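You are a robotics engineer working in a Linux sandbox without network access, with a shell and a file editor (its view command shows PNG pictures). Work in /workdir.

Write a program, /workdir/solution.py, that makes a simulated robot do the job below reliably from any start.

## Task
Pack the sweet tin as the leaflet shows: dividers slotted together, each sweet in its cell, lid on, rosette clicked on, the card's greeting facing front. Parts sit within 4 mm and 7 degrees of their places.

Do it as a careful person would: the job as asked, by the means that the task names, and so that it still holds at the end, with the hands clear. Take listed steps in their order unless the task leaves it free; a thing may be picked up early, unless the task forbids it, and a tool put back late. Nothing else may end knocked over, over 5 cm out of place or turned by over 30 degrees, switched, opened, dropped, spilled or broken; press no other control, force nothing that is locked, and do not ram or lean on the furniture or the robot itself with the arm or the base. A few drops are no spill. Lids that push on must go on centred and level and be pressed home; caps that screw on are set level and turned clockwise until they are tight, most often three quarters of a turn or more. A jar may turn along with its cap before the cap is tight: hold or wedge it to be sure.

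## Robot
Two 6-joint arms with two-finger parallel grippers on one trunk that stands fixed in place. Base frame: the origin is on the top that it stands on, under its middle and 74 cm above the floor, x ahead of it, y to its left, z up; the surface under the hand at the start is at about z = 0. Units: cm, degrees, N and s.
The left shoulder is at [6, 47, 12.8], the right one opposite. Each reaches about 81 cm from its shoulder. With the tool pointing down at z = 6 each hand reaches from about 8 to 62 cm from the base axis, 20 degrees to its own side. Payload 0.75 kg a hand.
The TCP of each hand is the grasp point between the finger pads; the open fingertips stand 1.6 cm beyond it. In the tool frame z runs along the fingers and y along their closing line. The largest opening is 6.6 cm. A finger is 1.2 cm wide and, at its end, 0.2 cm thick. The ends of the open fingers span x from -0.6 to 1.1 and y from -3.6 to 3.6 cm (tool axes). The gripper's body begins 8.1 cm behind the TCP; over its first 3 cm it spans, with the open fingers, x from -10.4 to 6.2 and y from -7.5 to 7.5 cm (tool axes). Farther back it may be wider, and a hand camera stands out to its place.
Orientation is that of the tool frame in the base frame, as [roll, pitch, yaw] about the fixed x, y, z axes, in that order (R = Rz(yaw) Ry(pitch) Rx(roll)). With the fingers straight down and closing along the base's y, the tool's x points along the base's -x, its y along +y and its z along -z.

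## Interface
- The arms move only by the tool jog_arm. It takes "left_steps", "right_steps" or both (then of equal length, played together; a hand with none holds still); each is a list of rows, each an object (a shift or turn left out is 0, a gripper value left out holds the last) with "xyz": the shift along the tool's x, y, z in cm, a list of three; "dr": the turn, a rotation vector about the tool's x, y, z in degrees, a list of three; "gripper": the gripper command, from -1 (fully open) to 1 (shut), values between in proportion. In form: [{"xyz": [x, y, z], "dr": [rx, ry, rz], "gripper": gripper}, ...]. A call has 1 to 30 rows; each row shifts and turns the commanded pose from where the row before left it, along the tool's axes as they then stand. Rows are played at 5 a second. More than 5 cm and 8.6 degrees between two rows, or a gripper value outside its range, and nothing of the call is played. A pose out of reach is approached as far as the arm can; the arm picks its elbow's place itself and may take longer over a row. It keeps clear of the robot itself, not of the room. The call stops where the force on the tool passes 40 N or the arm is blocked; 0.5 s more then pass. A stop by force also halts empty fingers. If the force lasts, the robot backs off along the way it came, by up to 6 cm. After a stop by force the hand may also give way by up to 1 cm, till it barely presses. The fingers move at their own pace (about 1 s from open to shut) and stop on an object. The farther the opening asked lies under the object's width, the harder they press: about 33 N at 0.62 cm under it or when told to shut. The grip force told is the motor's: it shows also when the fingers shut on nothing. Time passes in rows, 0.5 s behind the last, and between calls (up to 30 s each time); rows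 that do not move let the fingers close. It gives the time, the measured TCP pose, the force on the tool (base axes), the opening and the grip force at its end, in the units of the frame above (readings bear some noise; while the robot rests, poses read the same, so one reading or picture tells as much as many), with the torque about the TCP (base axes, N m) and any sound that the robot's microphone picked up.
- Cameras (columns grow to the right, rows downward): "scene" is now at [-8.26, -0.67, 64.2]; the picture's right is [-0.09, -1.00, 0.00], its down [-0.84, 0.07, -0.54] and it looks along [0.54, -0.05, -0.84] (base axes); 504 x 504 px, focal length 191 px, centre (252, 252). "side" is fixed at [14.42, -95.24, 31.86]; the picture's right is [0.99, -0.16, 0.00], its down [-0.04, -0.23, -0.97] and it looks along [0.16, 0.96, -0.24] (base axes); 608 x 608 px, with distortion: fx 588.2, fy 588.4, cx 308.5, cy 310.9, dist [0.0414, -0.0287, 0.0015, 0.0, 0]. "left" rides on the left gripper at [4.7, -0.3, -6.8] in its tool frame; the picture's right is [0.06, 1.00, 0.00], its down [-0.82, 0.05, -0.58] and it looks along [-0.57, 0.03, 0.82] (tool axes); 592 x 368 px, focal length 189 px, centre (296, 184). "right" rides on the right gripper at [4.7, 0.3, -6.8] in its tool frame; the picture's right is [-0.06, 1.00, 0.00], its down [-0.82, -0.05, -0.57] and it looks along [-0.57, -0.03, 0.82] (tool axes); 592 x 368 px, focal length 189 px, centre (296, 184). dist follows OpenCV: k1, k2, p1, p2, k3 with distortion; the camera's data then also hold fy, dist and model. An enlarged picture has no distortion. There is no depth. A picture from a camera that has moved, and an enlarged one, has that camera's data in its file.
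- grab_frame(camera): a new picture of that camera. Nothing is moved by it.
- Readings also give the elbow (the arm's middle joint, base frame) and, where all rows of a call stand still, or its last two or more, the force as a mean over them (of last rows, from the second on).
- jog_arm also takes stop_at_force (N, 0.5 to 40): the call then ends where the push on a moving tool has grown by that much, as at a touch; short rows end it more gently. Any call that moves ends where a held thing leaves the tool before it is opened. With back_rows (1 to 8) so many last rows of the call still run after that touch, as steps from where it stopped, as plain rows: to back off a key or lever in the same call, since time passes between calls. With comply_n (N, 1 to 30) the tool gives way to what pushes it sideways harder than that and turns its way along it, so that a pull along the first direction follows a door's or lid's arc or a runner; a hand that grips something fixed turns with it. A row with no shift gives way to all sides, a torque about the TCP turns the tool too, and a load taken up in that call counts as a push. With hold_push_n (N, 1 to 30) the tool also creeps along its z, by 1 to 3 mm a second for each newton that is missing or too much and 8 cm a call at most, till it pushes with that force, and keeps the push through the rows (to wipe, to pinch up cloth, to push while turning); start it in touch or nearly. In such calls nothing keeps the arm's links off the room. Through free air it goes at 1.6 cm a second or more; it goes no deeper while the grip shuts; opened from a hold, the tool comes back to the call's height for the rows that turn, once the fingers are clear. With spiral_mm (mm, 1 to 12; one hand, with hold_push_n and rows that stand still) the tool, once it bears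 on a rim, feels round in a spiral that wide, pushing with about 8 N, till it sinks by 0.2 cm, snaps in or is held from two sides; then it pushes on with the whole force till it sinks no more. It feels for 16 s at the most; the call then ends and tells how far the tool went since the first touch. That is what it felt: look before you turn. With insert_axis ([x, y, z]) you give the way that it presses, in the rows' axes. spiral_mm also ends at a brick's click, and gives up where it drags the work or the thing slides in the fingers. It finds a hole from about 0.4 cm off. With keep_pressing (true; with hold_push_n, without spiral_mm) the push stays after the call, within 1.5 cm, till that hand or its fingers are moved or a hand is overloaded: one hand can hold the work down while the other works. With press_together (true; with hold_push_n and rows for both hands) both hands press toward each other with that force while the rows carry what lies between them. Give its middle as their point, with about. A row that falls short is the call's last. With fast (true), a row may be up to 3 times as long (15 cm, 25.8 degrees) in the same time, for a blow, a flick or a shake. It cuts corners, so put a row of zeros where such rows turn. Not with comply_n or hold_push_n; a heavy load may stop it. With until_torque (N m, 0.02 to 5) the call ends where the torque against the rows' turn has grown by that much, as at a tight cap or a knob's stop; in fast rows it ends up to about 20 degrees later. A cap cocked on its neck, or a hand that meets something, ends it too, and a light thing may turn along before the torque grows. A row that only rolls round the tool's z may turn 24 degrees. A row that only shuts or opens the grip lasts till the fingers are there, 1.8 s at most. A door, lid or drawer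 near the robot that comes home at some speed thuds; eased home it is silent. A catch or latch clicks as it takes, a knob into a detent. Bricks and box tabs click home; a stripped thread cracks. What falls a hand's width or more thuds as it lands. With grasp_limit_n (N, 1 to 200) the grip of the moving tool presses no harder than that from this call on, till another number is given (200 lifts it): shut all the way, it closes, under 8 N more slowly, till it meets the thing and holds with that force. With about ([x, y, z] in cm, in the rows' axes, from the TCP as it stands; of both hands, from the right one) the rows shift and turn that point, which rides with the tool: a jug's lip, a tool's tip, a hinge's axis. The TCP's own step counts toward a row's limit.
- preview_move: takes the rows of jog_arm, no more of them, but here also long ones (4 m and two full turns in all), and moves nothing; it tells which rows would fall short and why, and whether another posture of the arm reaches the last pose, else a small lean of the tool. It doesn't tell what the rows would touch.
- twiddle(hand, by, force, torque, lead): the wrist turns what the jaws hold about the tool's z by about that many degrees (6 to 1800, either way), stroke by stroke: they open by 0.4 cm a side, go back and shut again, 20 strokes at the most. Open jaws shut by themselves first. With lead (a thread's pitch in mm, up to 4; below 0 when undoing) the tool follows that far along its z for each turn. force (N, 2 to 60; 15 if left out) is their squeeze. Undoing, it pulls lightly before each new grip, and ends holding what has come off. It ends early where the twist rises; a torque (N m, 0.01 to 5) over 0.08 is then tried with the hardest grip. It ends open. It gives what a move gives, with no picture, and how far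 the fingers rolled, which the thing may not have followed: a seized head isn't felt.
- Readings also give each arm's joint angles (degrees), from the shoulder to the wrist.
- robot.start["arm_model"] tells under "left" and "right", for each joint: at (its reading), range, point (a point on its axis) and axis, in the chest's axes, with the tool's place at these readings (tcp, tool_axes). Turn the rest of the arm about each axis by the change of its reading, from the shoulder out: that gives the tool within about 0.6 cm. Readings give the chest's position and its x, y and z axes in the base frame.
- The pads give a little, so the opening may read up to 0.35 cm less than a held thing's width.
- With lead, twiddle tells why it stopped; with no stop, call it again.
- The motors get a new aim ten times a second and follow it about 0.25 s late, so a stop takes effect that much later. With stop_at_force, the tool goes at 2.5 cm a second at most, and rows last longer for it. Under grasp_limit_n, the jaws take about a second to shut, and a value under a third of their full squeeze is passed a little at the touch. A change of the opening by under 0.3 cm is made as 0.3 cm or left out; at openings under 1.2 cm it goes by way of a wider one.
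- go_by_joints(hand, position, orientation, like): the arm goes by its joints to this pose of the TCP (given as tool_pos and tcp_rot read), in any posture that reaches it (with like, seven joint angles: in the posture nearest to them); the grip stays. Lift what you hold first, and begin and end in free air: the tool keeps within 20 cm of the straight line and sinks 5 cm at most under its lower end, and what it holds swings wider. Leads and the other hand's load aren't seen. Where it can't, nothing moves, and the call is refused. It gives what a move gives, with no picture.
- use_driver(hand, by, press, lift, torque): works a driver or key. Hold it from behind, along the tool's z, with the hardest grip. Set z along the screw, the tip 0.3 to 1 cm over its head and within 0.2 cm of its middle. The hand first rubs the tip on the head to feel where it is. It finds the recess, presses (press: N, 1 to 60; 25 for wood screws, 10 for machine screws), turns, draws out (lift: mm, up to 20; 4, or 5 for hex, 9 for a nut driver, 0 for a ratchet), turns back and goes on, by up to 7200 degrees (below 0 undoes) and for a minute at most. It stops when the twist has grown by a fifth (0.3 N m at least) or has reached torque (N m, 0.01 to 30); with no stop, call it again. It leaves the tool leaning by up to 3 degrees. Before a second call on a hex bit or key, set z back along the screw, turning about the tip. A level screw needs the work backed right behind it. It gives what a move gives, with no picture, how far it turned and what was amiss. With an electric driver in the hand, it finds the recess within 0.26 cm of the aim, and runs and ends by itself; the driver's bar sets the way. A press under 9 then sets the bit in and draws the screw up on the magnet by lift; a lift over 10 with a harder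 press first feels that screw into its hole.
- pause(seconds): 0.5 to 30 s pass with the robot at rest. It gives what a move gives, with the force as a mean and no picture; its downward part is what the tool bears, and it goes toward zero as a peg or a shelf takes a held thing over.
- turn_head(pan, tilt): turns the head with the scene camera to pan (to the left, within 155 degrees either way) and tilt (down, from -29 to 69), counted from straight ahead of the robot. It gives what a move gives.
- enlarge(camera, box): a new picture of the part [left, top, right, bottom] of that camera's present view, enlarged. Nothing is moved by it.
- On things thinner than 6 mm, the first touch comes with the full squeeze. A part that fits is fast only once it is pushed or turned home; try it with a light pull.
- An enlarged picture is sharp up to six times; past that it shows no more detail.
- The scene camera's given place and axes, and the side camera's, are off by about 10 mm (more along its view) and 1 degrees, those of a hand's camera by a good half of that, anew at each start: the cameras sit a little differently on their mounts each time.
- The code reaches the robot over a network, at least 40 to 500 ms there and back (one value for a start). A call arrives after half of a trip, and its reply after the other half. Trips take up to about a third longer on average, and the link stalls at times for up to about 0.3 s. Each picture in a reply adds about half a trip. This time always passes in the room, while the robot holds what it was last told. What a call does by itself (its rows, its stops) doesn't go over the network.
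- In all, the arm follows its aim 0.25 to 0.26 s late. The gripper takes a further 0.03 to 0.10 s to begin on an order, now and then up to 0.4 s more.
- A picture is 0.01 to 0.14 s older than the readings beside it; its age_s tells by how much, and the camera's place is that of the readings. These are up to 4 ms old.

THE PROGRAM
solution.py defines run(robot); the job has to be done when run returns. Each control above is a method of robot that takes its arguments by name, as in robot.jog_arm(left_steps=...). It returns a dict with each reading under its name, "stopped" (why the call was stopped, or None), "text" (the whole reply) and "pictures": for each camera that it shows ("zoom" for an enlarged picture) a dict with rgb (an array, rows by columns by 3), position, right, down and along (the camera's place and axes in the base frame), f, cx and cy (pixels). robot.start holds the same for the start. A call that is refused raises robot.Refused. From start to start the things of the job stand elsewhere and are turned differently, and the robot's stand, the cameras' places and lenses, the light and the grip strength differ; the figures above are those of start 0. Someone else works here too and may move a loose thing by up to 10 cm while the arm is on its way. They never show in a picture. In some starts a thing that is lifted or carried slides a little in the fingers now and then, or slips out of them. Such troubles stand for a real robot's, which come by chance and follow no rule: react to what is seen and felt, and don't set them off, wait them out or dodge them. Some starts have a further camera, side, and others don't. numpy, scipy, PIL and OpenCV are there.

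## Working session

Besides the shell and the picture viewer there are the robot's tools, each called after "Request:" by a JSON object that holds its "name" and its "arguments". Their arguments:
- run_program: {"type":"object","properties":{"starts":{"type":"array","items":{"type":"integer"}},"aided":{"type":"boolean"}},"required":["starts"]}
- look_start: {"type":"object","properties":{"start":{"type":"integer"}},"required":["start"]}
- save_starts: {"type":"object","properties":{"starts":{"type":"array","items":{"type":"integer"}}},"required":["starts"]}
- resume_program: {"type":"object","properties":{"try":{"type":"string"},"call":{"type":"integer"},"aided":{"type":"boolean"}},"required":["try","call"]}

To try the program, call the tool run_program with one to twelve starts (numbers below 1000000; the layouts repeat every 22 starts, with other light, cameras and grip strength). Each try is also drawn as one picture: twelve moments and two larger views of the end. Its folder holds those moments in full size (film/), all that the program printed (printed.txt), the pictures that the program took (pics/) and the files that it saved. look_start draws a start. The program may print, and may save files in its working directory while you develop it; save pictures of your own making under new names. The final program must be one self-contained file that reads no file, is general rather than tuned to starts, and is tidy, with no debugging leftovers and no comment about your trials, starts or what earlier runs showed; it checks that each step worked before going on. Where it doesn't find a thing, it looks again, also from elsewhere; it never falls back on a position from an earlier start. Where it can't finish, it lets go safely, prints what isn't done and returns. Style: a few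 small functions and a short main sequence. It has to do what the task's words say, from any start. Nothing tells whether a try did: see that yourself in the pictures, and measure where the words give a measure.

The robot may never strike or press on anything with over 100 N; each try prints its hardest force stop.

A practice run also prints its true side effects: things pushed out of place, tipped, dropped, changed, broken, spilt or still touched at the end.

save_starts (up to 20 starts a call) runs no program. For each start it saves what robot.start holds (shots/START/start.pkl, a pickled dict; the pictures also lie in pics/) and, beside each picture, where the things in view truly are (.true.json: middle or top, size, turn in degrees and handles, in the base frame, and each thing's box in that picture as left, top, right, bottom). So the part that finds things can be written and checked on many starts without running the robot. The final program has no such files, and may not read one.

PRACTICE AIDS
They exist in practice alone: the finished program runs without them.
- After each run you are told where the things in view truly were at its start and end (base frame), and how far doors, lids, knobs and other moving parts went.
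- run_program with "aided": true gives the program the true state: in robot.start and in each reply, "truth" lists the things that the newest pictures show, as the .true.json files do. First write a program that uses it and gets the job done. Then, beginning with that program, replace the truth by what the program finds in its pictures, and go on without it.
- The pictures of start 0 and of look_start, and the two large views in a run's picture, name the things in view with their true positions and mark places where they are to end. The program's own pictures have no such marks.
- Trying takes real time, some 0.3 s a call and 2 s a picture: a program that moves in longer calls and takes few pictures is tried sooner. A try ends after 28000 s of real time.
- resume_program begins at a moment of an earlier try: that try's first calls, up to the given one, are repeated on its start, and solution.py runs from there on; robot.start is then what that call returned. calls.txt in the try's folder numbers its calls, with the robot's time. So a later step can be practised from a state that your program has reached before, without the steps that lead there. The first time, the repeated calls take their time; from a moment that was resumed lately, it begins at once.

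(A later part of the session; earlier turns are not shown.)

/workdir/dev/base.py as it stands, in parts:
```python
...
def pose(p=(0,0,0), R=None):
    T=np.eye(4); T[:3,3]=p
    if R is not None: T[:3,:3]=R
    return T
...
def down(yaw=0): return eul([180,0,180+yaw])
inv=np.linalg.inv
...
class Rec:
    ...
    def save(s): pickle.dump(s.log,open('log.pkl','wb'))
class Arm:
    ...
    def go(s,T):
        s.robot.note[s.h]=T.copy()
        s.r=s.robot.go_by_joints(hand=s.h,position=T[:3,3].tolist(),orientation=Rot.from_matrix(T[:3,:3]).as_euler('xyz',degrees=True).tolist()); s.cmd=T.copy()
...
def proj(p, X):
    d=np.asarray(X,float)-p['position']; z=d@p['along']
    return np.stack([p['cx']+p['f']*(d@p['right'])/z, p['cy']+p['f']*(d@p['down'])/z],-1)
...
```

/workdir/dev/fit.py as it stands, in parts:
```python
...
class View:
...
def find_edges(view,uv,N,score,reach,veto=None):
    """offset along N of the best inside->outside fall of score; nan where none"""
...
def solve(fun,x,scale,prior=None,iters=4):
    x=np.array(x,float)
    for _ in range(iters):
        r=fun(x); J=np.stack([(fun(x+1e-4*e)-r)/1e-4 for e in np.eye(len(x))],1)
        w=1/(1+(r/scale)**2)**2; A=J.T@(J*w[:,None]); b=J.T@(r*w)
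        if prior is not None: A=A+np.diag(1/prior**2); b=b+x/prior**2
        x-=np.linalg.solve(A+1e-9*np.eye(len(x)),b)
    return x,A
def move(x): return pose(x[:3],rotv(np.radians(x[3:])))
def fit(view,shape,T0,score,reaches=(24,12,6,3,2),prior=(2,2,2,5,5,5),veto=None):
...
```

View /workdir/v/a.png

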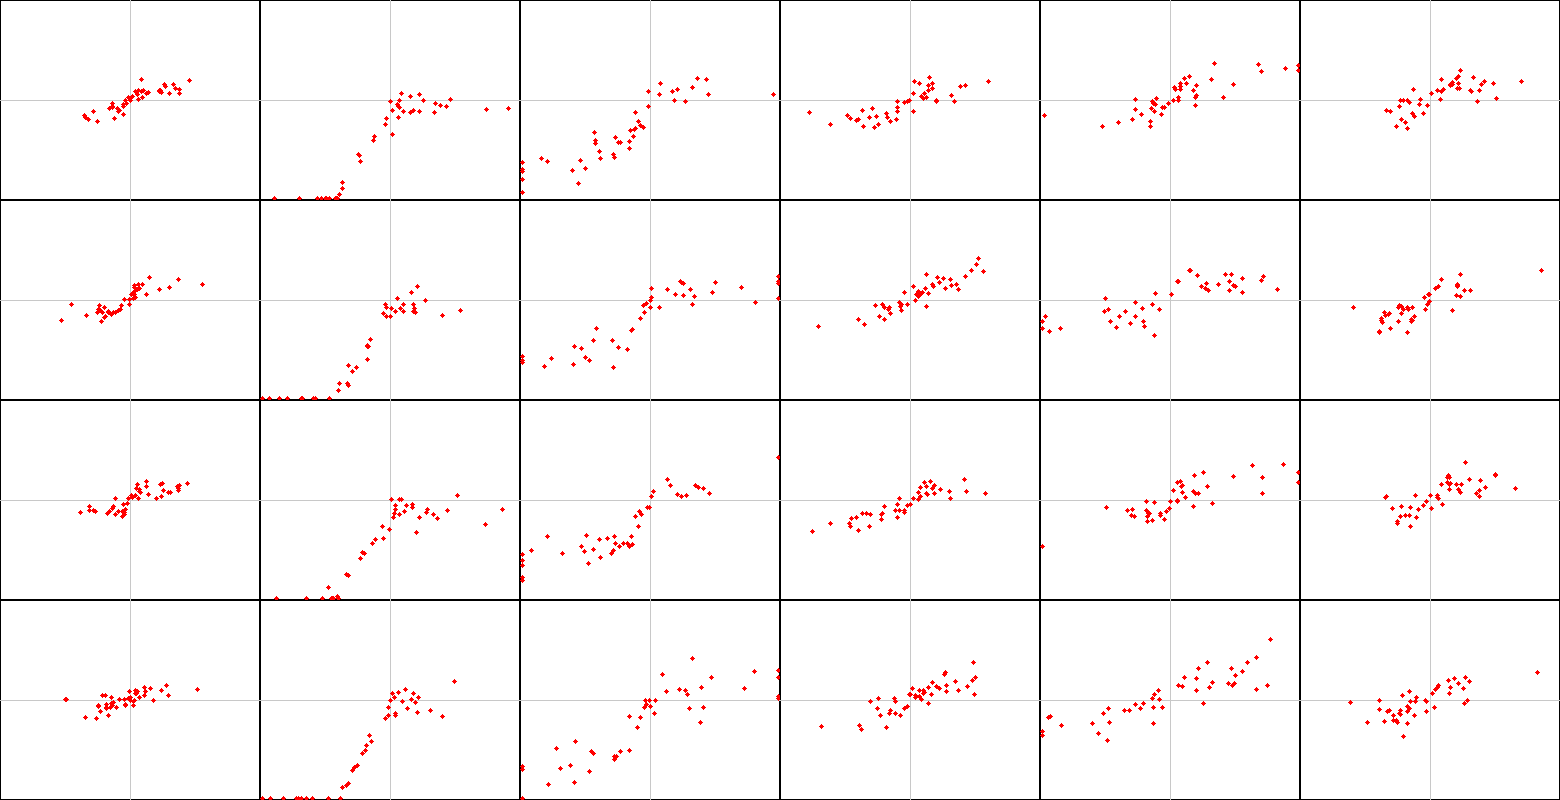

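```bash
cd /workdir; cat > t6.py <<'E'
import sys; sys.path.insert(0,'dev')
from base import *; from fit import *; from mont import mont
np.set_printoptions(precision=3,suppress=True,linewidth=190)
M0={'left':move(np.array([4.71,-0.28,-6.85,-28.088,-26.431,83.65])),'right':move(np.array([4.71,0.28,-6.85,-26.87,-28.525,90.236]))}
p0=np.array([1.3,1.6, 0.6,0.12, 0.0,-0.6,0.0, -1.6,0.0,1.6,1.6,1.6])
def poly(p,w,s):
    P=np.array([[p[0],p[1],-1.6],[p[2],p[3],p[9]],[p[2],p[4],p[10]],[p[5],p[6],p[11]],[p[7],p[8],-2.4]]); P[:,1]=s*(P[:,1]+w/2); return P
def samples(v,p,w,T):
    out=[]
    for s in (-1,1):
        P=poly(p,w,s); uv=v.px(tr(T,P))
        for e in (0,2,3):
            d=uv[e+1]-uv[e]; L=np.linalg.norm(d); n=np.array([d[1],-d[0]])/L; n*=np.sign(n@(uv[e]-uv.mean(0)))
            for t in np.linspace(0.08,0.92,int(min(L/5,30))+2): out.append((s,e,t,*n))
    return np.array(out)
def pts(S,p,w):
    PP=np.array([poly(p,w,-1),poly(p,w,1)]); k=(S[:,0]>0).astype(int); e=S[:,1].astype(int); t=S[:,2:3]
    return PP[k,e]*(1-t)+PP[k,e+1]*t
def darkscore(C): return (62-C.max(-1))/(C.max(-1)+40)
G=[]
for st in (7,9,10):
  log=pickle.load(open(f'runs/006_start{st}/log.pkl','rb'))
  for h in M0:
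    V=[]
    for n,k,r,note in log:
        if 'time' in r: last=r
        if n=='grab_frame': full=r
        if n=='enlarge' and k['camera']==h and last[h+'_grip_width']>1.5:
            V+=[(View(full['pictures'][h]),last[h+'_grip_width']),(View(r['pictures']['zoom']),last[h+'_grip_width'])]
    G.append((h,V))
z=np.zeros(12+6*len(G))
for reach in (25,16,10,6,4,3,2,1.5):
    data=[]
    for g,(h,V) in enumerate(G):
        T=inv(M0[h]@move(z[12+6*g:18+6*g]))
        for v,w in V:
            if v.f>200 and reach>6: continue
            S=samples(v,p0+z[:12],w,T); uv=v.px(tr(T,pts(S,p0+z[:12],w))); ok=(uv>5).all(1)&(uv<[586,362]).all(1); S=S[ok];uv=uv[ok]
            off=find_edges(v,uv,S[:,3:],darkscore,reach*(2 if v.f>200 else 1)); ok=np.isfinite(off)
            data.append((g,h,v,w,S[ok],((uv*S[:,3:]).sum(1)+off)[ok]))
    fun=lambda z:np.concatenate([(v.px(tr(inv(M0[h]@move(z[12+6*g:18+6*g])),pts(S,p0+z[:12],w)))*S[:,3:]).sum(1)-d for g,h,v,w,S,d in data])
    z,A=solve(fun,z,reach*.5,np.r_[np.ones(9)*.5,.05,.05,.05,np.tile([.5,.5,.5,.6,.6,.6],len(G))],3); r=fun(z)
    print(reach,p0+z[:12],len(r),(abs(r)<1).sum(),np.sqrt(np.mean(r[abs(r)<1]**2)))
print(z[12:].reshape(-1,6))
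E
time python3 t6.py
```

```text
25 [ 1.557  1.749  0.958  0.24   0.049 -0.55   0.239 -1.482  0.367  1.567  1.85   1.442] 1382 879 0.46902809088545494
16 [ 1.557  1.436  0.854  0.13   0.042 -0.282  0.132 -1.535  0.421  1.627  1.703  1.497] 1490 1158 0.42401282079276154
10 [ 1.538  1.503  0.872  0.144  0.036 -0.15   0.049 -1.563  0.425  1.597  1.608  1.603] 1355 1221 0.32464884610983974
6 [ 1.522  1.628  0.904  0.158  0.002 -0.079 -0.008 -1.553  0.403  1.618  1.611  1.59 ] 3547 3377 0.31646392826621117
4 [ 1.519  1.634  0.903  0.172  0.    -0.083 -0.008 -1.55   0.402  1.603  1.609  1.593] 3482 3366 0.30912346561422965
3 [ 1.518  1.638  0.903  0.175  0.    -0.083 -0.009 -1.549  0.401  1.601  1.609  1.593] 3463 3366 0.30808734604105537
2 [ 1.517  1.639  0.902  0.177  0.001 -0.083 -0.009 -1.547  0.4    1.601  1.61   1.593] 3447 3373 0.3097608465568266
1.5 [ 1.517  1.639  0.901  0.182  0.001 -0.082 -0.009 -1.545  0.4    1.601  1.611  1.592] 3425 3389 0.31402923479286804
[[-0.008  0.012 -0.884 -0.214 -0.126 -0.17 ]
 [ 0.293  0.433  0.052 -0.214 -0.312  0.33 ]
 [-0.212  0.658  0.125 -0.243  0.03  -0.004]
 [-0.254  0.253 -0.091  0.219  0.218  0.265]
 [-0.725 -0.174  0.724 -0.005  0.502  0.206]
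 [-0.078 -0.067  0.293  0.197 -0.292 -0.295]]
real	0m4.418s
user	0m6.265s
sys	0m0.376s
```

```bash
cd /workdir
cat > solution.py <<'E'
import sys; sys.path.insert(0,'/workdir/dev')
from base import *
def run(robot):
    robot=Rec(robot)
    try: main(robot)
    finally: robot.save()
def main(robot):
    L=Arm(robot,'left'); R=Arm(robot,'right')
    for A,s in ((L,1),(R,-1)): A.go(pose([28,62*s,26],down(30*s)))
    robot.turn_head(pan=0,tilt=58)
    p=robot.grab_frame(camera='scene')['pictures']['scene']
    c=proj(p,[28,0,0]); w=int(p['f']*0.62)
    for j in (-1,0):
        for i in (-1.5,-.5,.5):
            u=int(c[0]+i*w); v=int(c[1]+j*w)
            robot.enlarge(camera='scene',box=[u,v,u+w,v+w])
E
```

```text
(no output)
```

Request:
{"name": "run_program", "arguments": {"starts": [2,3,13,18,9,8]}}

```text
start 2: the program ran to its end; ended at 8 s after 10 calls; force stops 1, the hardest at 48 N; side effects: none; picture: runs/007_start2/film.png
truly, at the start (base frame, cm): sweet tin middle [43.6, -5.3, 2.3], turned -90.0 degrees; long divider middle [47.8, 25.5, 1.6], turned -90.0 degrees; long divider middle [51.3, 25.5, 1.6], turned -90.0 degrees; short divider middle [25.3, -28.0, 1.6], turned -90.0 degrees; short divider middle [28.7, -28.0, 1.6], turned -90.0 degrees; short divider middle [32.1, -28.0, 1.6], turned -90.0 degrees; carrot barfi middle [33.3, 38.2, 2.1], turned 66.0 degrees; pista peda middle [14.8, 17.6, 1.7], turned -32.0 degrees; coconut laddoo middle [26.8, 15.0, 2.1], turned 98.0 degrees; carrot barfi middle [20.3, 31.1, 1.7], turned -178.0 degrees; besan laddoo middle [26.1, 31.1, 2.1], turned 99.0 degrees; carrot barfi middle [40.8, 36.0, 2.1], turned 51.0 degrees; besan laddoo middle [33.8, 29.0, 2.1], turned 145.0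 degrees; pista peda middle [33.8, 22.0, 2.1], turned -121.0 degrees; coconut laddoo middle [33.8, 15.0, 2.1], turned 4.0 degrees; besan laddoo middle [40.8, 29.0, 2.1], turned 98.0 degrees
truly, at the end (base frame, cm): sweet tin middle [43.6, -5.3, 2.3], turned -90.0 degrees; long divider middle [47.8, 25.5, 1.6], turned -90.0 degrees; long divider middle [51.3, 25.5, 1.6], turned -90.0 degrees; short divider middle [25.3, -28.0, 1.6], turned -90.0 degrees; short divider middle [28.7, -28.0, 1.6], turned -90.0 degrees; short divider middle [32.1, -28.0, 1.6], turned -90.0 degrees; carrot barfi middle [33.3, 38.2, 2.1], turned 66.0 degrees; pista peda middle [14.8, 17.6, 1.7], turned -32.0 degrees; coconut laddoo middle [26.8, 15.0, 2.1], turned 98.0 degrees; carrot barfi middle [20.3, 31.1, 1.7], turned -178.0 degrees; besan laddoo middle [26.1, 31.1, 2.1], turned 99.0 degrees; carrot barfi middle [40.8, 36.0, 2.1], turned 51.0 degrees; besan laddoo middle [33.8, 29.0, 2.1], turned 145.0 degrees; pista peda middle [33.8, 22.0, 2.1], turned -121.0 degrees; coconut laddoo middle [33.8, 15.0, 2.1], turned 4.0 degrees; besan laddoo middle [40.8, 29.0, 2.1], turned 98.0 degrees

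start 3: the program ran to its end; ended at 7 s after 10 calls; force stops 0; side effects: none; picture: runs/007_start3/film.png
truly, at the start (base frame, cm): sweet tin middle [40.2, 1.2, 2.3], turned 3.0 degrees; long divider middle [47.8, 30.5, 1.6], turned -90.0 degrees; long divider middle [51.3, 30.5, 1.6], turned -90.0 degrees; short divider middle [25.3, -23.0, 1.6], turned -90.0 degrees; short divider middle [28.7, -23.0, 1.6], turned -90.0 degrees; short divider middle [32.1, -23.0, 1.6], turned -90.0 degrees; carrot barfi middle [33.7, 39.1, 2.1], turned 152.0 degrees; pista peda middle [18.9, 41.8, 1.7], turned -71.0 degrees; coconut laddoo middle [26.8, 20.0, 2.1], turned 98.0 degrees; carrot barfi middle [12.7, 32.5, 1.7], turned -79.0 degrees; besan laddoo middle [19.0, 35.2, 1.7], turned 119.0 degrees; carrot barfi middle [40.8, 41.0, 2.1], turned 51.0 degrees; besan laddoo middle [32.8, 25.6, 2.1], turned 0.0 degrees; pista peda middle [16.8, 25.3, 1.7], turned 147.0 degrees; coconut laddoo middle [33.8, 20.0, 2.1], turned 4.0 degrees; besan laddoo middle [40.8, 34.0, 2.1], turned 98.0 degrees
truly, at the end (base frame, cm): sweet tin middle [40.2, 1.2, 2.3], turned 3.0 degrees; long divider middle [47.8, 30.5, 1.6], turned -90.0 degrees; long divider middle [51.3, 30.5, 1.6], turned -90.0 degrees; short divider middle [25.3, -23.0, 1.6], turned -90.0 degrees; short divider middle [28.7, -23.0, 1.6], turned -90.0 degrees; short divider middle [32.1, -23.0, 1.6], turned -90.0 degrees; carrot barfi middle [33.7, 39.1, 2.1], turned 152.0 degrees; pista peda middle [18.9, 41.8, 1.7], turned -71.0 degrees; coconut laddoo middle [26.8, 20.0, 2.1], turned 98.0 degrees; carrot barfi middle [12.7, 32.5, 1.7], turned -79.0 degrees; besan laddoo middle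 [19.0, 35.2, 1.7], turned 119.0 degrees; carrot barfi middle [40.8, 41.0, 2.1], turned 51.0 degrees; besan laddoo middle [32.8, 25.6, 2.1], turned 0.0 degrees; pista peda middle [16.8, 25.3, 1.7], turned 147.0 degrees; coconut laddoo middle [33.8, 20.0, 2.1], turned 4.0 degrees; besan laddoo middle [40.8, 34.0, 2.1], turned 98.0 degrees

start 13: the program ran to its end; ended at 6 s after 10 calls; force stops 0; side effects: none; picture: runs/007_start13/film.png
truly, at the start (base frame, cm): sweet tin middle [43.0, 5.7, 2.3], turned -92.0 degrees; long divider middle [47.8, 35.5, 1.6], turned -90.0 degrees; long divider middle [51.3, 35.5, 1.6], turned -90.0 degrees; short divider middle [25.3, -18.0, 1.6], turned -90.0 degrees; short divider middle [28.7, -18.0, 1.6], turned -90.0 degrees; short divider middle [32.1, -18.0, 1.6], turned -90.0 degrees; carrot barfi middle [14.9, 32.0, 1.7], turned 157.0 degrees; pista peda middle [26.8, 32.0, 2.1], turned 4.0 degrees; coconut laddoo middle [26.8, 25.0, 2.1], turned 98.0 degrees; carrot barfi middle [18.9, 50.2, 1.7], turned 128.0 degrees; besan laddoo middle [26.8, 39.0, 2.1], turned -43.0 degrees; carrot barfi middle [40.8, 46.0, 2.1], turned 51.0 degrees; besan laddoo middle [33.3, 44.9, 2.1], turned -155.0 degrees; pista peda middle [33.8, 32.0, 2.1], turned -121.0 degrees; coconut laddoo middle [33.8, 25.0, 2.1], turned 4.0 degrees; besan laddoo middle [40.8, 39.0, 2.1], turned 98.0 degrees
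truly, at the end (base frame, cm): sweet tin middle [43.0, 5.7, 2.3], turned -92.0 degrees; long divider middle [47.8, 35.5, 1.6], turned -90.0 degrees; long divider middle [51.3, 35.5, 1.6], turned -90.0 degrees; short divider middle [25.3, -18.0, 1.6], turned -90.0 degrees; short divider middle [28.7, -18.0, 1.6], turned -90.0 degrees; short divider middle [32.1, -18.0, 1.6], turned -90.0 degrees; carrot barfi middle [14.9, 32.0, 1.7], turned 157.0 degrees; pista peda middle [26.8, 32.0, 2.1], turned 4.0 degrees; coconut laddoo middle [26.8, 25.0, 2.1], turned 98.0 degrees; carrot barfi middle [18.9, 50.2, 1.7], turned 128.0 degrees; besan laddoo middle [26.8, 39.0, 2.1], turned -43.0 degrees; carrot barfi middle [40.8, 46.0, 2.1], turned 51.0 degrees; besan laddoo middle [33.3, 44.9, 2.1], turned -155.0 degrees; pista peda middle [33.8, 32.0, 2.1], turned -121.0 degrees; coconut laddoo middle [33.8, 25.0, 2.1], turned 4.0 degrees; besan laddoo middle [40.8, 39.0, 2.1], turned 98.0 degrees

start 18: the program ran to its end; ended at 9 s after 10 calls; force stops 0; side effects: none; picture: runs/007_start18/film.png
truly, at the start (base frame, cm): sweet tin middle [42.4, 1.3, 2.3], turned -90.0 degrees; long divider middle [38.5, 39.8, 1.6], turned 0.0 degrees; long divider middle [38.5, 43.3, 1.6], turned 0.0 degrees; short divider middle [25.3, -23.0, 1.6], turned -90.0 degrees; short divider middle [28.7, -23.0, 1.6], turned -90.0 degrees; short divider middle [32.1, -23.0, 1.6], turned -90.0 degrees; carrot barfi middle [11.6, 32.8, 1.7], turned 26.0 degrees; pista peda middle [19.2, 40.1, 1.7], turned -85.0 degrees; coconut laddoo middle [49.0, 18.8, 2.1], turned -172.0 degrees; carrot barfi middle [28.0, 25.8, 2.1], turned -78.0 degrees; besan laddoo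 middle [19.3, 24.2, 1.7], turned -109.0 degrees; carrot barfi middle [28.0, 32.8, 2.1], turned 141.0 degrees; besan laddoo middle [35.3, 21.3, 2.1], turned 52.0 degrees; pista peda middle [42.0, 25.8, 2.1], turned -31.0 degrees; coconut laddoo middle [49.0, 25.8, 2.1], turned 94.0 degrees; besan laddoo middle [35.0, 32.8, 2.1], turned -172.0 degrees
truly, at the end (base frame, cm): sweet tin middle [42.4, 1.3, 2.3], turned -90.0 degrees; long divider middle [38.5, 39.8, 1.6], turned 0.0 degrees; long divider middle [38.5, 43.3, 1.6], turned 0.0 degrees; short divider middle [25.3, -23.0, 1.6], turned -90.0 degrees; short divider middle [28.7, -23.0, 1.6], turned -90.0 degrees; short divider middle [32.1, -23.0, 1.6], turned -90.0 degrees; carrot barfi middle [11.6, 32.8, 1.7], turned 26.0 degrees; pista peda middle [19.2, 40.1, 1.7], turned -85.0 degrees; coconut laddoo middle [49.0, 18.8, 2.1], turned -172.0 degrees; carrot barfi middle [28.0, 25.8, 2.1], turned -78.0 degrees; besan laddoo middle [19.3, 24.2, 1.7], turned -109.0 degrees; carrot barfi middle [28.0, 32.8, 2.1], turned 141.0 degrees; besan laddoo middle [35.3, 21.3, 2.1], turned 52.0 degrees; pista peda middle [42.0, 25.8, 2.1], turned -31.0 degrees; coconut laddoo middle [49.0, 25.8, 2.1], turned 94.0 degrees; besan laddoo middle [35.0, 32.8, 2.1], turned -172.0 degrees

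start 9: the program ran to its end; ended at 10 s after 10 calls; force stops 1, the hardest at 103 N; side effects: none; picture: runs/007_start9/film.png
truly, at the start (base frame, cm): sweet tin middle [37.0, -2.7, 2.3], turned -89.0 degrees; long divider middle [42.8, 25.5, 1.6], turned -90.0 degrees; long divider middle [46.3, 25.5, 1.6], turned -90.0 degrees; short divider middle [20.3, -28.0, 1.6], turned -90.0 degrees; short divider middle [23.7, -28.0, 1.6], turned -90.0 degrees; short divider middle [27.1, -28.0, 1.6], turned -90.0 degrees; carrot barfi middle [9.8, 34.0, 1.7], turned -23.0 degrees; pista peda middle [28.7, 21.3, 2.1], turned -40.0 degrees; coconut laddoo middle [21.8, 15.0, 2.1], turned 98.0 degrees; carrot barfi middle [9.4, 21.4, 1.7], turned 88.0 degrees; besan laddoo middle [22.2, 27.6, 2.1], turned 7.0 degrees; carrot barfi middle [35.8, 36.0, 2.1], turned 51.0 degrees; besan laddoo middle [28.2, 36.4, 2.1], turned -22.0 degrees; pista peda middle [20.7, 36.7, 2.1], turned -27.0 degrees; coconut laddoo middle [28.8, 15.0, 2.1], turned 4.0 degrees; besan laddoo middle [35.8, 29.0, 2.1], turned 98.0 degrees
truly, at the end (base frame, cm): sweet tin middle [37.0, -2.7, 2.3], turned -89.0 degrees; long divider middle [42.8, 25.5, 1.6], turned -90.0 degrees; long divider middle [46.3, 25.5, 1.6], turned -90.0 degrees; short divider middle [20.3, -28.0, 1.6], turned -90.0 degrees; short divider middle [23.7, -28.0, 1.6], turned -90.0 degrees; short divider middle [27.1, -28.0, 1.6], turned -90.0 degrees; carrot barfi middle [9.8, 34.0, 1.7], turned -23.0 degrees; pista peda middle [28.7, 21.3, 2.1], turned -40.0 degrees; coconut laddoo middle [21.8, 15.0, 2.1], turned 98.0 degrees; carrot barfi middle [9.4, 21.4, 1.7], turned 88.0 degrees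; besan laddoo middle [22.2, 27.6, 2.1], turned 7.0 degrees; carrot barfi middle [35.8, 36.0, 2.1], turned 51.0 degrees; besan laddoo middle [28.2, 36.4, 2.1], turned -22.0 degrees; pista peda middle [20.7, 36.7, 2.1], turned -27.0 degrees; coconut laddoo middle [28.8, 15.0, 2.1], turned 4.0 degrees; besan laddoo middle [35.8, 29.0, 2.1], turned 98.0 degrees

start 8: the program ran to its end; ended at 10 s after 10 calls; force stops 0; side effects: none; picture: runs/007_start8/film.png
truly, at the start (base frame, cm): sweet tin middle [42.7, 1.1, 2.3], turned -91.0 degrees; long divider middle [47.8, 30.5, 1.6], turned -90.0 degrees; long divider middle [51.3, 30.5, 1.6], turned -90.0 degrees; short divider middle [25.3, -23.0, 1.6], turned -90.0 degrees; short divider middle [28.7, -23.0, 1.6], turned -90.0 degrees; short divider middle [32.1, -23.0, 1.6], turned -90.0 degrees; carrot barfi middle [29.3, 40.6, 2.1], turned -20.0 degrees; pista peda middle [24.7, 29.8, 2.1], turned -33.0 degrees; coconut laddoo middle [26.8, 20.0, 2.1], turned 98.0 degrees; carrot barfi middle [12.1, 35.4, 1.7], turned -92.0 degrees; besan laddoo middle [14.5, 26.8, 1.7], turned 36.0 degrees; carrot barfi middle [40.8, 41.0, 2.1], turned 51.0 degrees; besan laddoo middle [33.8, 34.0, 2.1], turned 145.0 degrees; pista peda middle [33.8, 27.0, 2.1], turned -121.0 degrees; coconut laddoo middle [33.8, 20.0, 2.1], turned 4.0 degrees; besan laddoo middle [40.8, 34.0, 2.1], turned 98.0 degrees
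truly, at the end (base frame, cm): sweet tin middle [42.7, 1.1, 2.3], turned -91.0 degrees; long divider middle [47.8, 30.5, 1.6], turned -90.0 degrees; long divider middle [51.3, 30.5, 1.6], turned -90.0 degrees; short divider middle [25.3, -23.0, 1.6], turned -90.0 degrees; short divider middle [28.7, -23.0, 1.6], turned -90.0 degrees; short divider middle [32.1, -23.0, 1.6], turned -90.0 degrees; carrot barfi middle [29.3, 40.6, 2.1], turned -20.0 degrees; pista peda middle [24.7, 29.8, 2.1], turned -33.0 degrees; coconut laddoo middle [26.8, 20.0, 2.1], turned 98.0 degrees; carrot barfi middle [12.1, 35.4, 1.7], turned -92.0 degrees; besan laddoo middle [14.5, 26.8, 1.7], turned 36.0 degrees; carrot barfi middle [40.8, 41.0, 2.1], turned 51.0 degrees; besan laddoo middle [33.8, 34.0, 2.1], turned 145.0 degrees; pista peda middle [33.8, 27.0, 2.1], turned -121.0 degrees; coconut laddoo middle [33.8, 20.0, 2.1], turned 4.0 degrees; besan laddoo middle [40.8, 34.0, 2.1], turned 98.0 degrees
```

```bash
cd /workdir; ls; ls runs; ls runs/007_start9; cat runs/007_start9/calls.txt; cat solution.py; cat dev/base.py
```

```text
cal.pkl
dev
mont.py
pics
runs
shots
solution.py
start0
t1.py
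t2.py
t3.py
t4.py
t5.py
t6.py
v
003_start0
003_start3
003_start6
004_start0
005_start0
006_start10
006_start7
006_start9
007_start13
007_start18
007_start2
007_start3
007_start8
007_start9
calls.txt
film
film.png
log.pkl
pics
printed.txt
solution.py
1 2.3 s go_by_joints
2 5.0 s go_by_joints
3 6.4 s turn_head
4 6.7 s grab_frame
5 7.2 s enlarge
6 7.8 s enlarge
7 8.4 s enlarge
8 8.9 s enlarge
9 9.4 s enlarge
10 9.9 s enlarge
import sys; sys.path.insert(0,'/workdir/dev')
from base import *
def run(robot):
    robot=Rec(robot)
    try: main(robot)
    finally: robot.save()
def main(robot):
    L=Arm(robot,'left'); R=Arm(robot,'right')
    for A,s in ((L,1),(R,-1)): A.go(pose([28,62*s,26],down(30*s)))
    robot.turn_head(pan=0,tilt=58)
    p=robot.grab_frame(camera='scene')['pictures']['scene']
    c=proj(p,[28,0,0]); w=int(p['f']*0.62)
    for j in (-1,0):
        for i in (-1.5,-.5,.5):
            u=int(c[0]+i*w); v=int(c[1]+j*w)
            robot.enlarge(camera='scene',box=[u,v,u+w,v+w])
import numpy as np, cv2, pickle
from scipy.spatial.transform import Rotation as Rot
def pose(p=(0,0,0), R=None):
    T=np.eye(4); T[:3,3]=p
    if R is not None: T[:3,:3]=R
    return T
def rotv(v): return Rot.from_rotvec(v).as_matrix()
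def eul(e): return Rot.from_euler('xyz',e,degrees=True).as_matrix()
def down(yaw=0): return eul([180,0,180+yaw])
inv=np.linalg.inv
def vec(T): return np.r_[T[:3,3],Rot.from_matrix(T[:3,:3]).as_rotvec(degrees=True)]
class Kin:
    def __init__(s,start,h):
        m=start['arm_model'][h]; k=[0,1,3,4,5,6]; s.k=k
        c=np.array(start['chest position'])
        s.q0=np.radians(m['at'])[k]; s.pt=np.array(m['point'])[k]+c
        s.ax=np.array(m['axis'])[k]; s.ax/=np.linalg.norm(s.ax,axis=1)[:,None]
        s.T0=pose(np.array(m['tcp'])+c,Rot.from_matrix(np.array(m['tool_axes']).T).as_matrix())
    def fk(s,q):
        T=np.eye(4); A=[];P=[]
        for a,p,d in zip(s.ax,s.pt,q-s.q0):
            A.append(T[:3,:3]@a); P.append(T[:3,:3]@p+T[:3,3])
            R=rotv(a*d); T=T@pose(p-R@p,R)
        T=T@s.T0; A=np.array(A); P=np.array(P)
        return T,np.vstack([np.cross(A,T[:3,3]-P).T,A.T])
    def ik(s,T,q):
        q=np.array(q,float)
        for _ in range(30):
            F,J=s.fk(q)
            e=np.r_[T[:3,3]-F[:3,3],Rot.from_matrix(T[:3,:3]@F[:3,:3].T).as_rotvec()]
            d=np.linalg.solve(J.T@J+1e-6*np.eye(6),J.T@e); q+=d*min(1,0.3/(abs(d).max()+1e-12))
            if abs(d).max()<1e-7: break
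        return q
class Rec:
    def __init__(s,robot): s.r=robot; s.start=robot.start; s.Refused=robot.Refused; s.log=[('start',{},robot.start,{})]; s.note={}
    def __getattr__(s,n):
        def f(**k):
            r=getattr(s.r,n)(**k); s.log.append((n,k,r,dict(s.note))); return r
        return f
    def save(s): pickle.dump(s.log,open('log.pkl','wb'))
class Arm:
    def __init__(s,robot,h):
        s.robot=robot; s.h=h; s.kin=Kin(robot.start,h); s.r=robot.start; s.cmd=s.read()
    def read(s): return pose(s.r[s.h+'_tool_pos'],eul(s.r[s.h+'_tcp_rot']))
    def go(s,T):
        s.robot.note[s.h]=T.copy()
        s.r=s.robot.go_by_joints(hand=s.h,position=T[:3,3].tolist(),orientation=Rot.from_matrix(T[:3,:3]).as_euler('xyz',degrees=True).tolist()); s.cmd=T.copy()
    def jog(s,T,step=2.0,still=0,**kw):
        d=vec(inv(s.cmd)@T); n=int(max(1,np.ceil(np.linalg.norm(d[:3])/step),np.ceil(np.linalg.norm(d[3:])/8)))
        rows=[];A=s.cmd
        for i in range(1,n+1):
            B=s.cmd@pose(d[:3]*i/n,rotv(np.radians(d[3:])*i/n)); v=vec(inv(A)@B); A=B
            rows.append({'xyz':v[:3].tolist(),'dr':v[3:].tolist()})
        s.robot.note[s.h]=T.copy()
        s.r=s.robot.jog_arm(**{s.h+'_steps':rows+[{}]*still},**kw); s.cmd=T.copy()
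        if s.r['stopped']: print('STOP',s.r['stopped'])
    def grip(s,g,**kw):
        s.r=s.robot.jog_arm(**{s.h+'_steps':[{'gripper':g}]},**kw)
    def show(s,tag=''):
        r=s.r;h=s.h
        print(tag,r['time'],r[h+'_tool_pos'],r[h+'_tcp_rot'],r[h+'_ft_force'],r[h+'_grip_width'],r[h+'_finger_force'],r['stopped'],[l for l in r['text'].split('\n') if not l.startswith(('left','right','time','chest','head'))])
def proj(p, X):
    d=np.asarray(X,float)-p['position']; z=d@p['along']
    return np.stack([p['cx']+p['f']*(d@p['right'])/z, p['cy']+p['f']*(d@p['down'])/z],-1)
def zoom(robot,cam,p,X,w):
    u,v=proj(p,X); H,W=p['rgb'].shape[:2]; h=w*H/W
    u=min(max(u,w/2),W-w/2); v=min(max(v,h/2),H-h/2)
    return robot.enlarge(camera=cam,box=[int(u-w/2),int(v-h/2),int(u-w/2)+int(w),int(v-h/2)+int(h)])['pictures']['zoom']
def gravity(kin,q):
    T=np.eye(4); A=[];P=[]
    for a,p,d in zip(kin.ax,kin.pt,q-kin.q0):
        A.append(T[:3,:3]@a); P.append(T[:3,:3]@p+T[:3,3]); R=rotv(a*d); T=T@pose(p-R@p,R)
    T=T@kin.T0
    masses=[(1,0.8,0.3*P[1]+0.7*P[2]),(2,0.73,0.4*P[2]+0.6*P[4]),(4,0.12,0.5*(P[4]+P[5])),(5,0.6,T[:3,:3]@[-0.7,0,-9.5]+T[:3,3])]
    return np.array([sum(-0.098*m*np.cross(A[j],c-P[j])[2] for k,m,c in masses if k>=j) for j in range(6)])
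```

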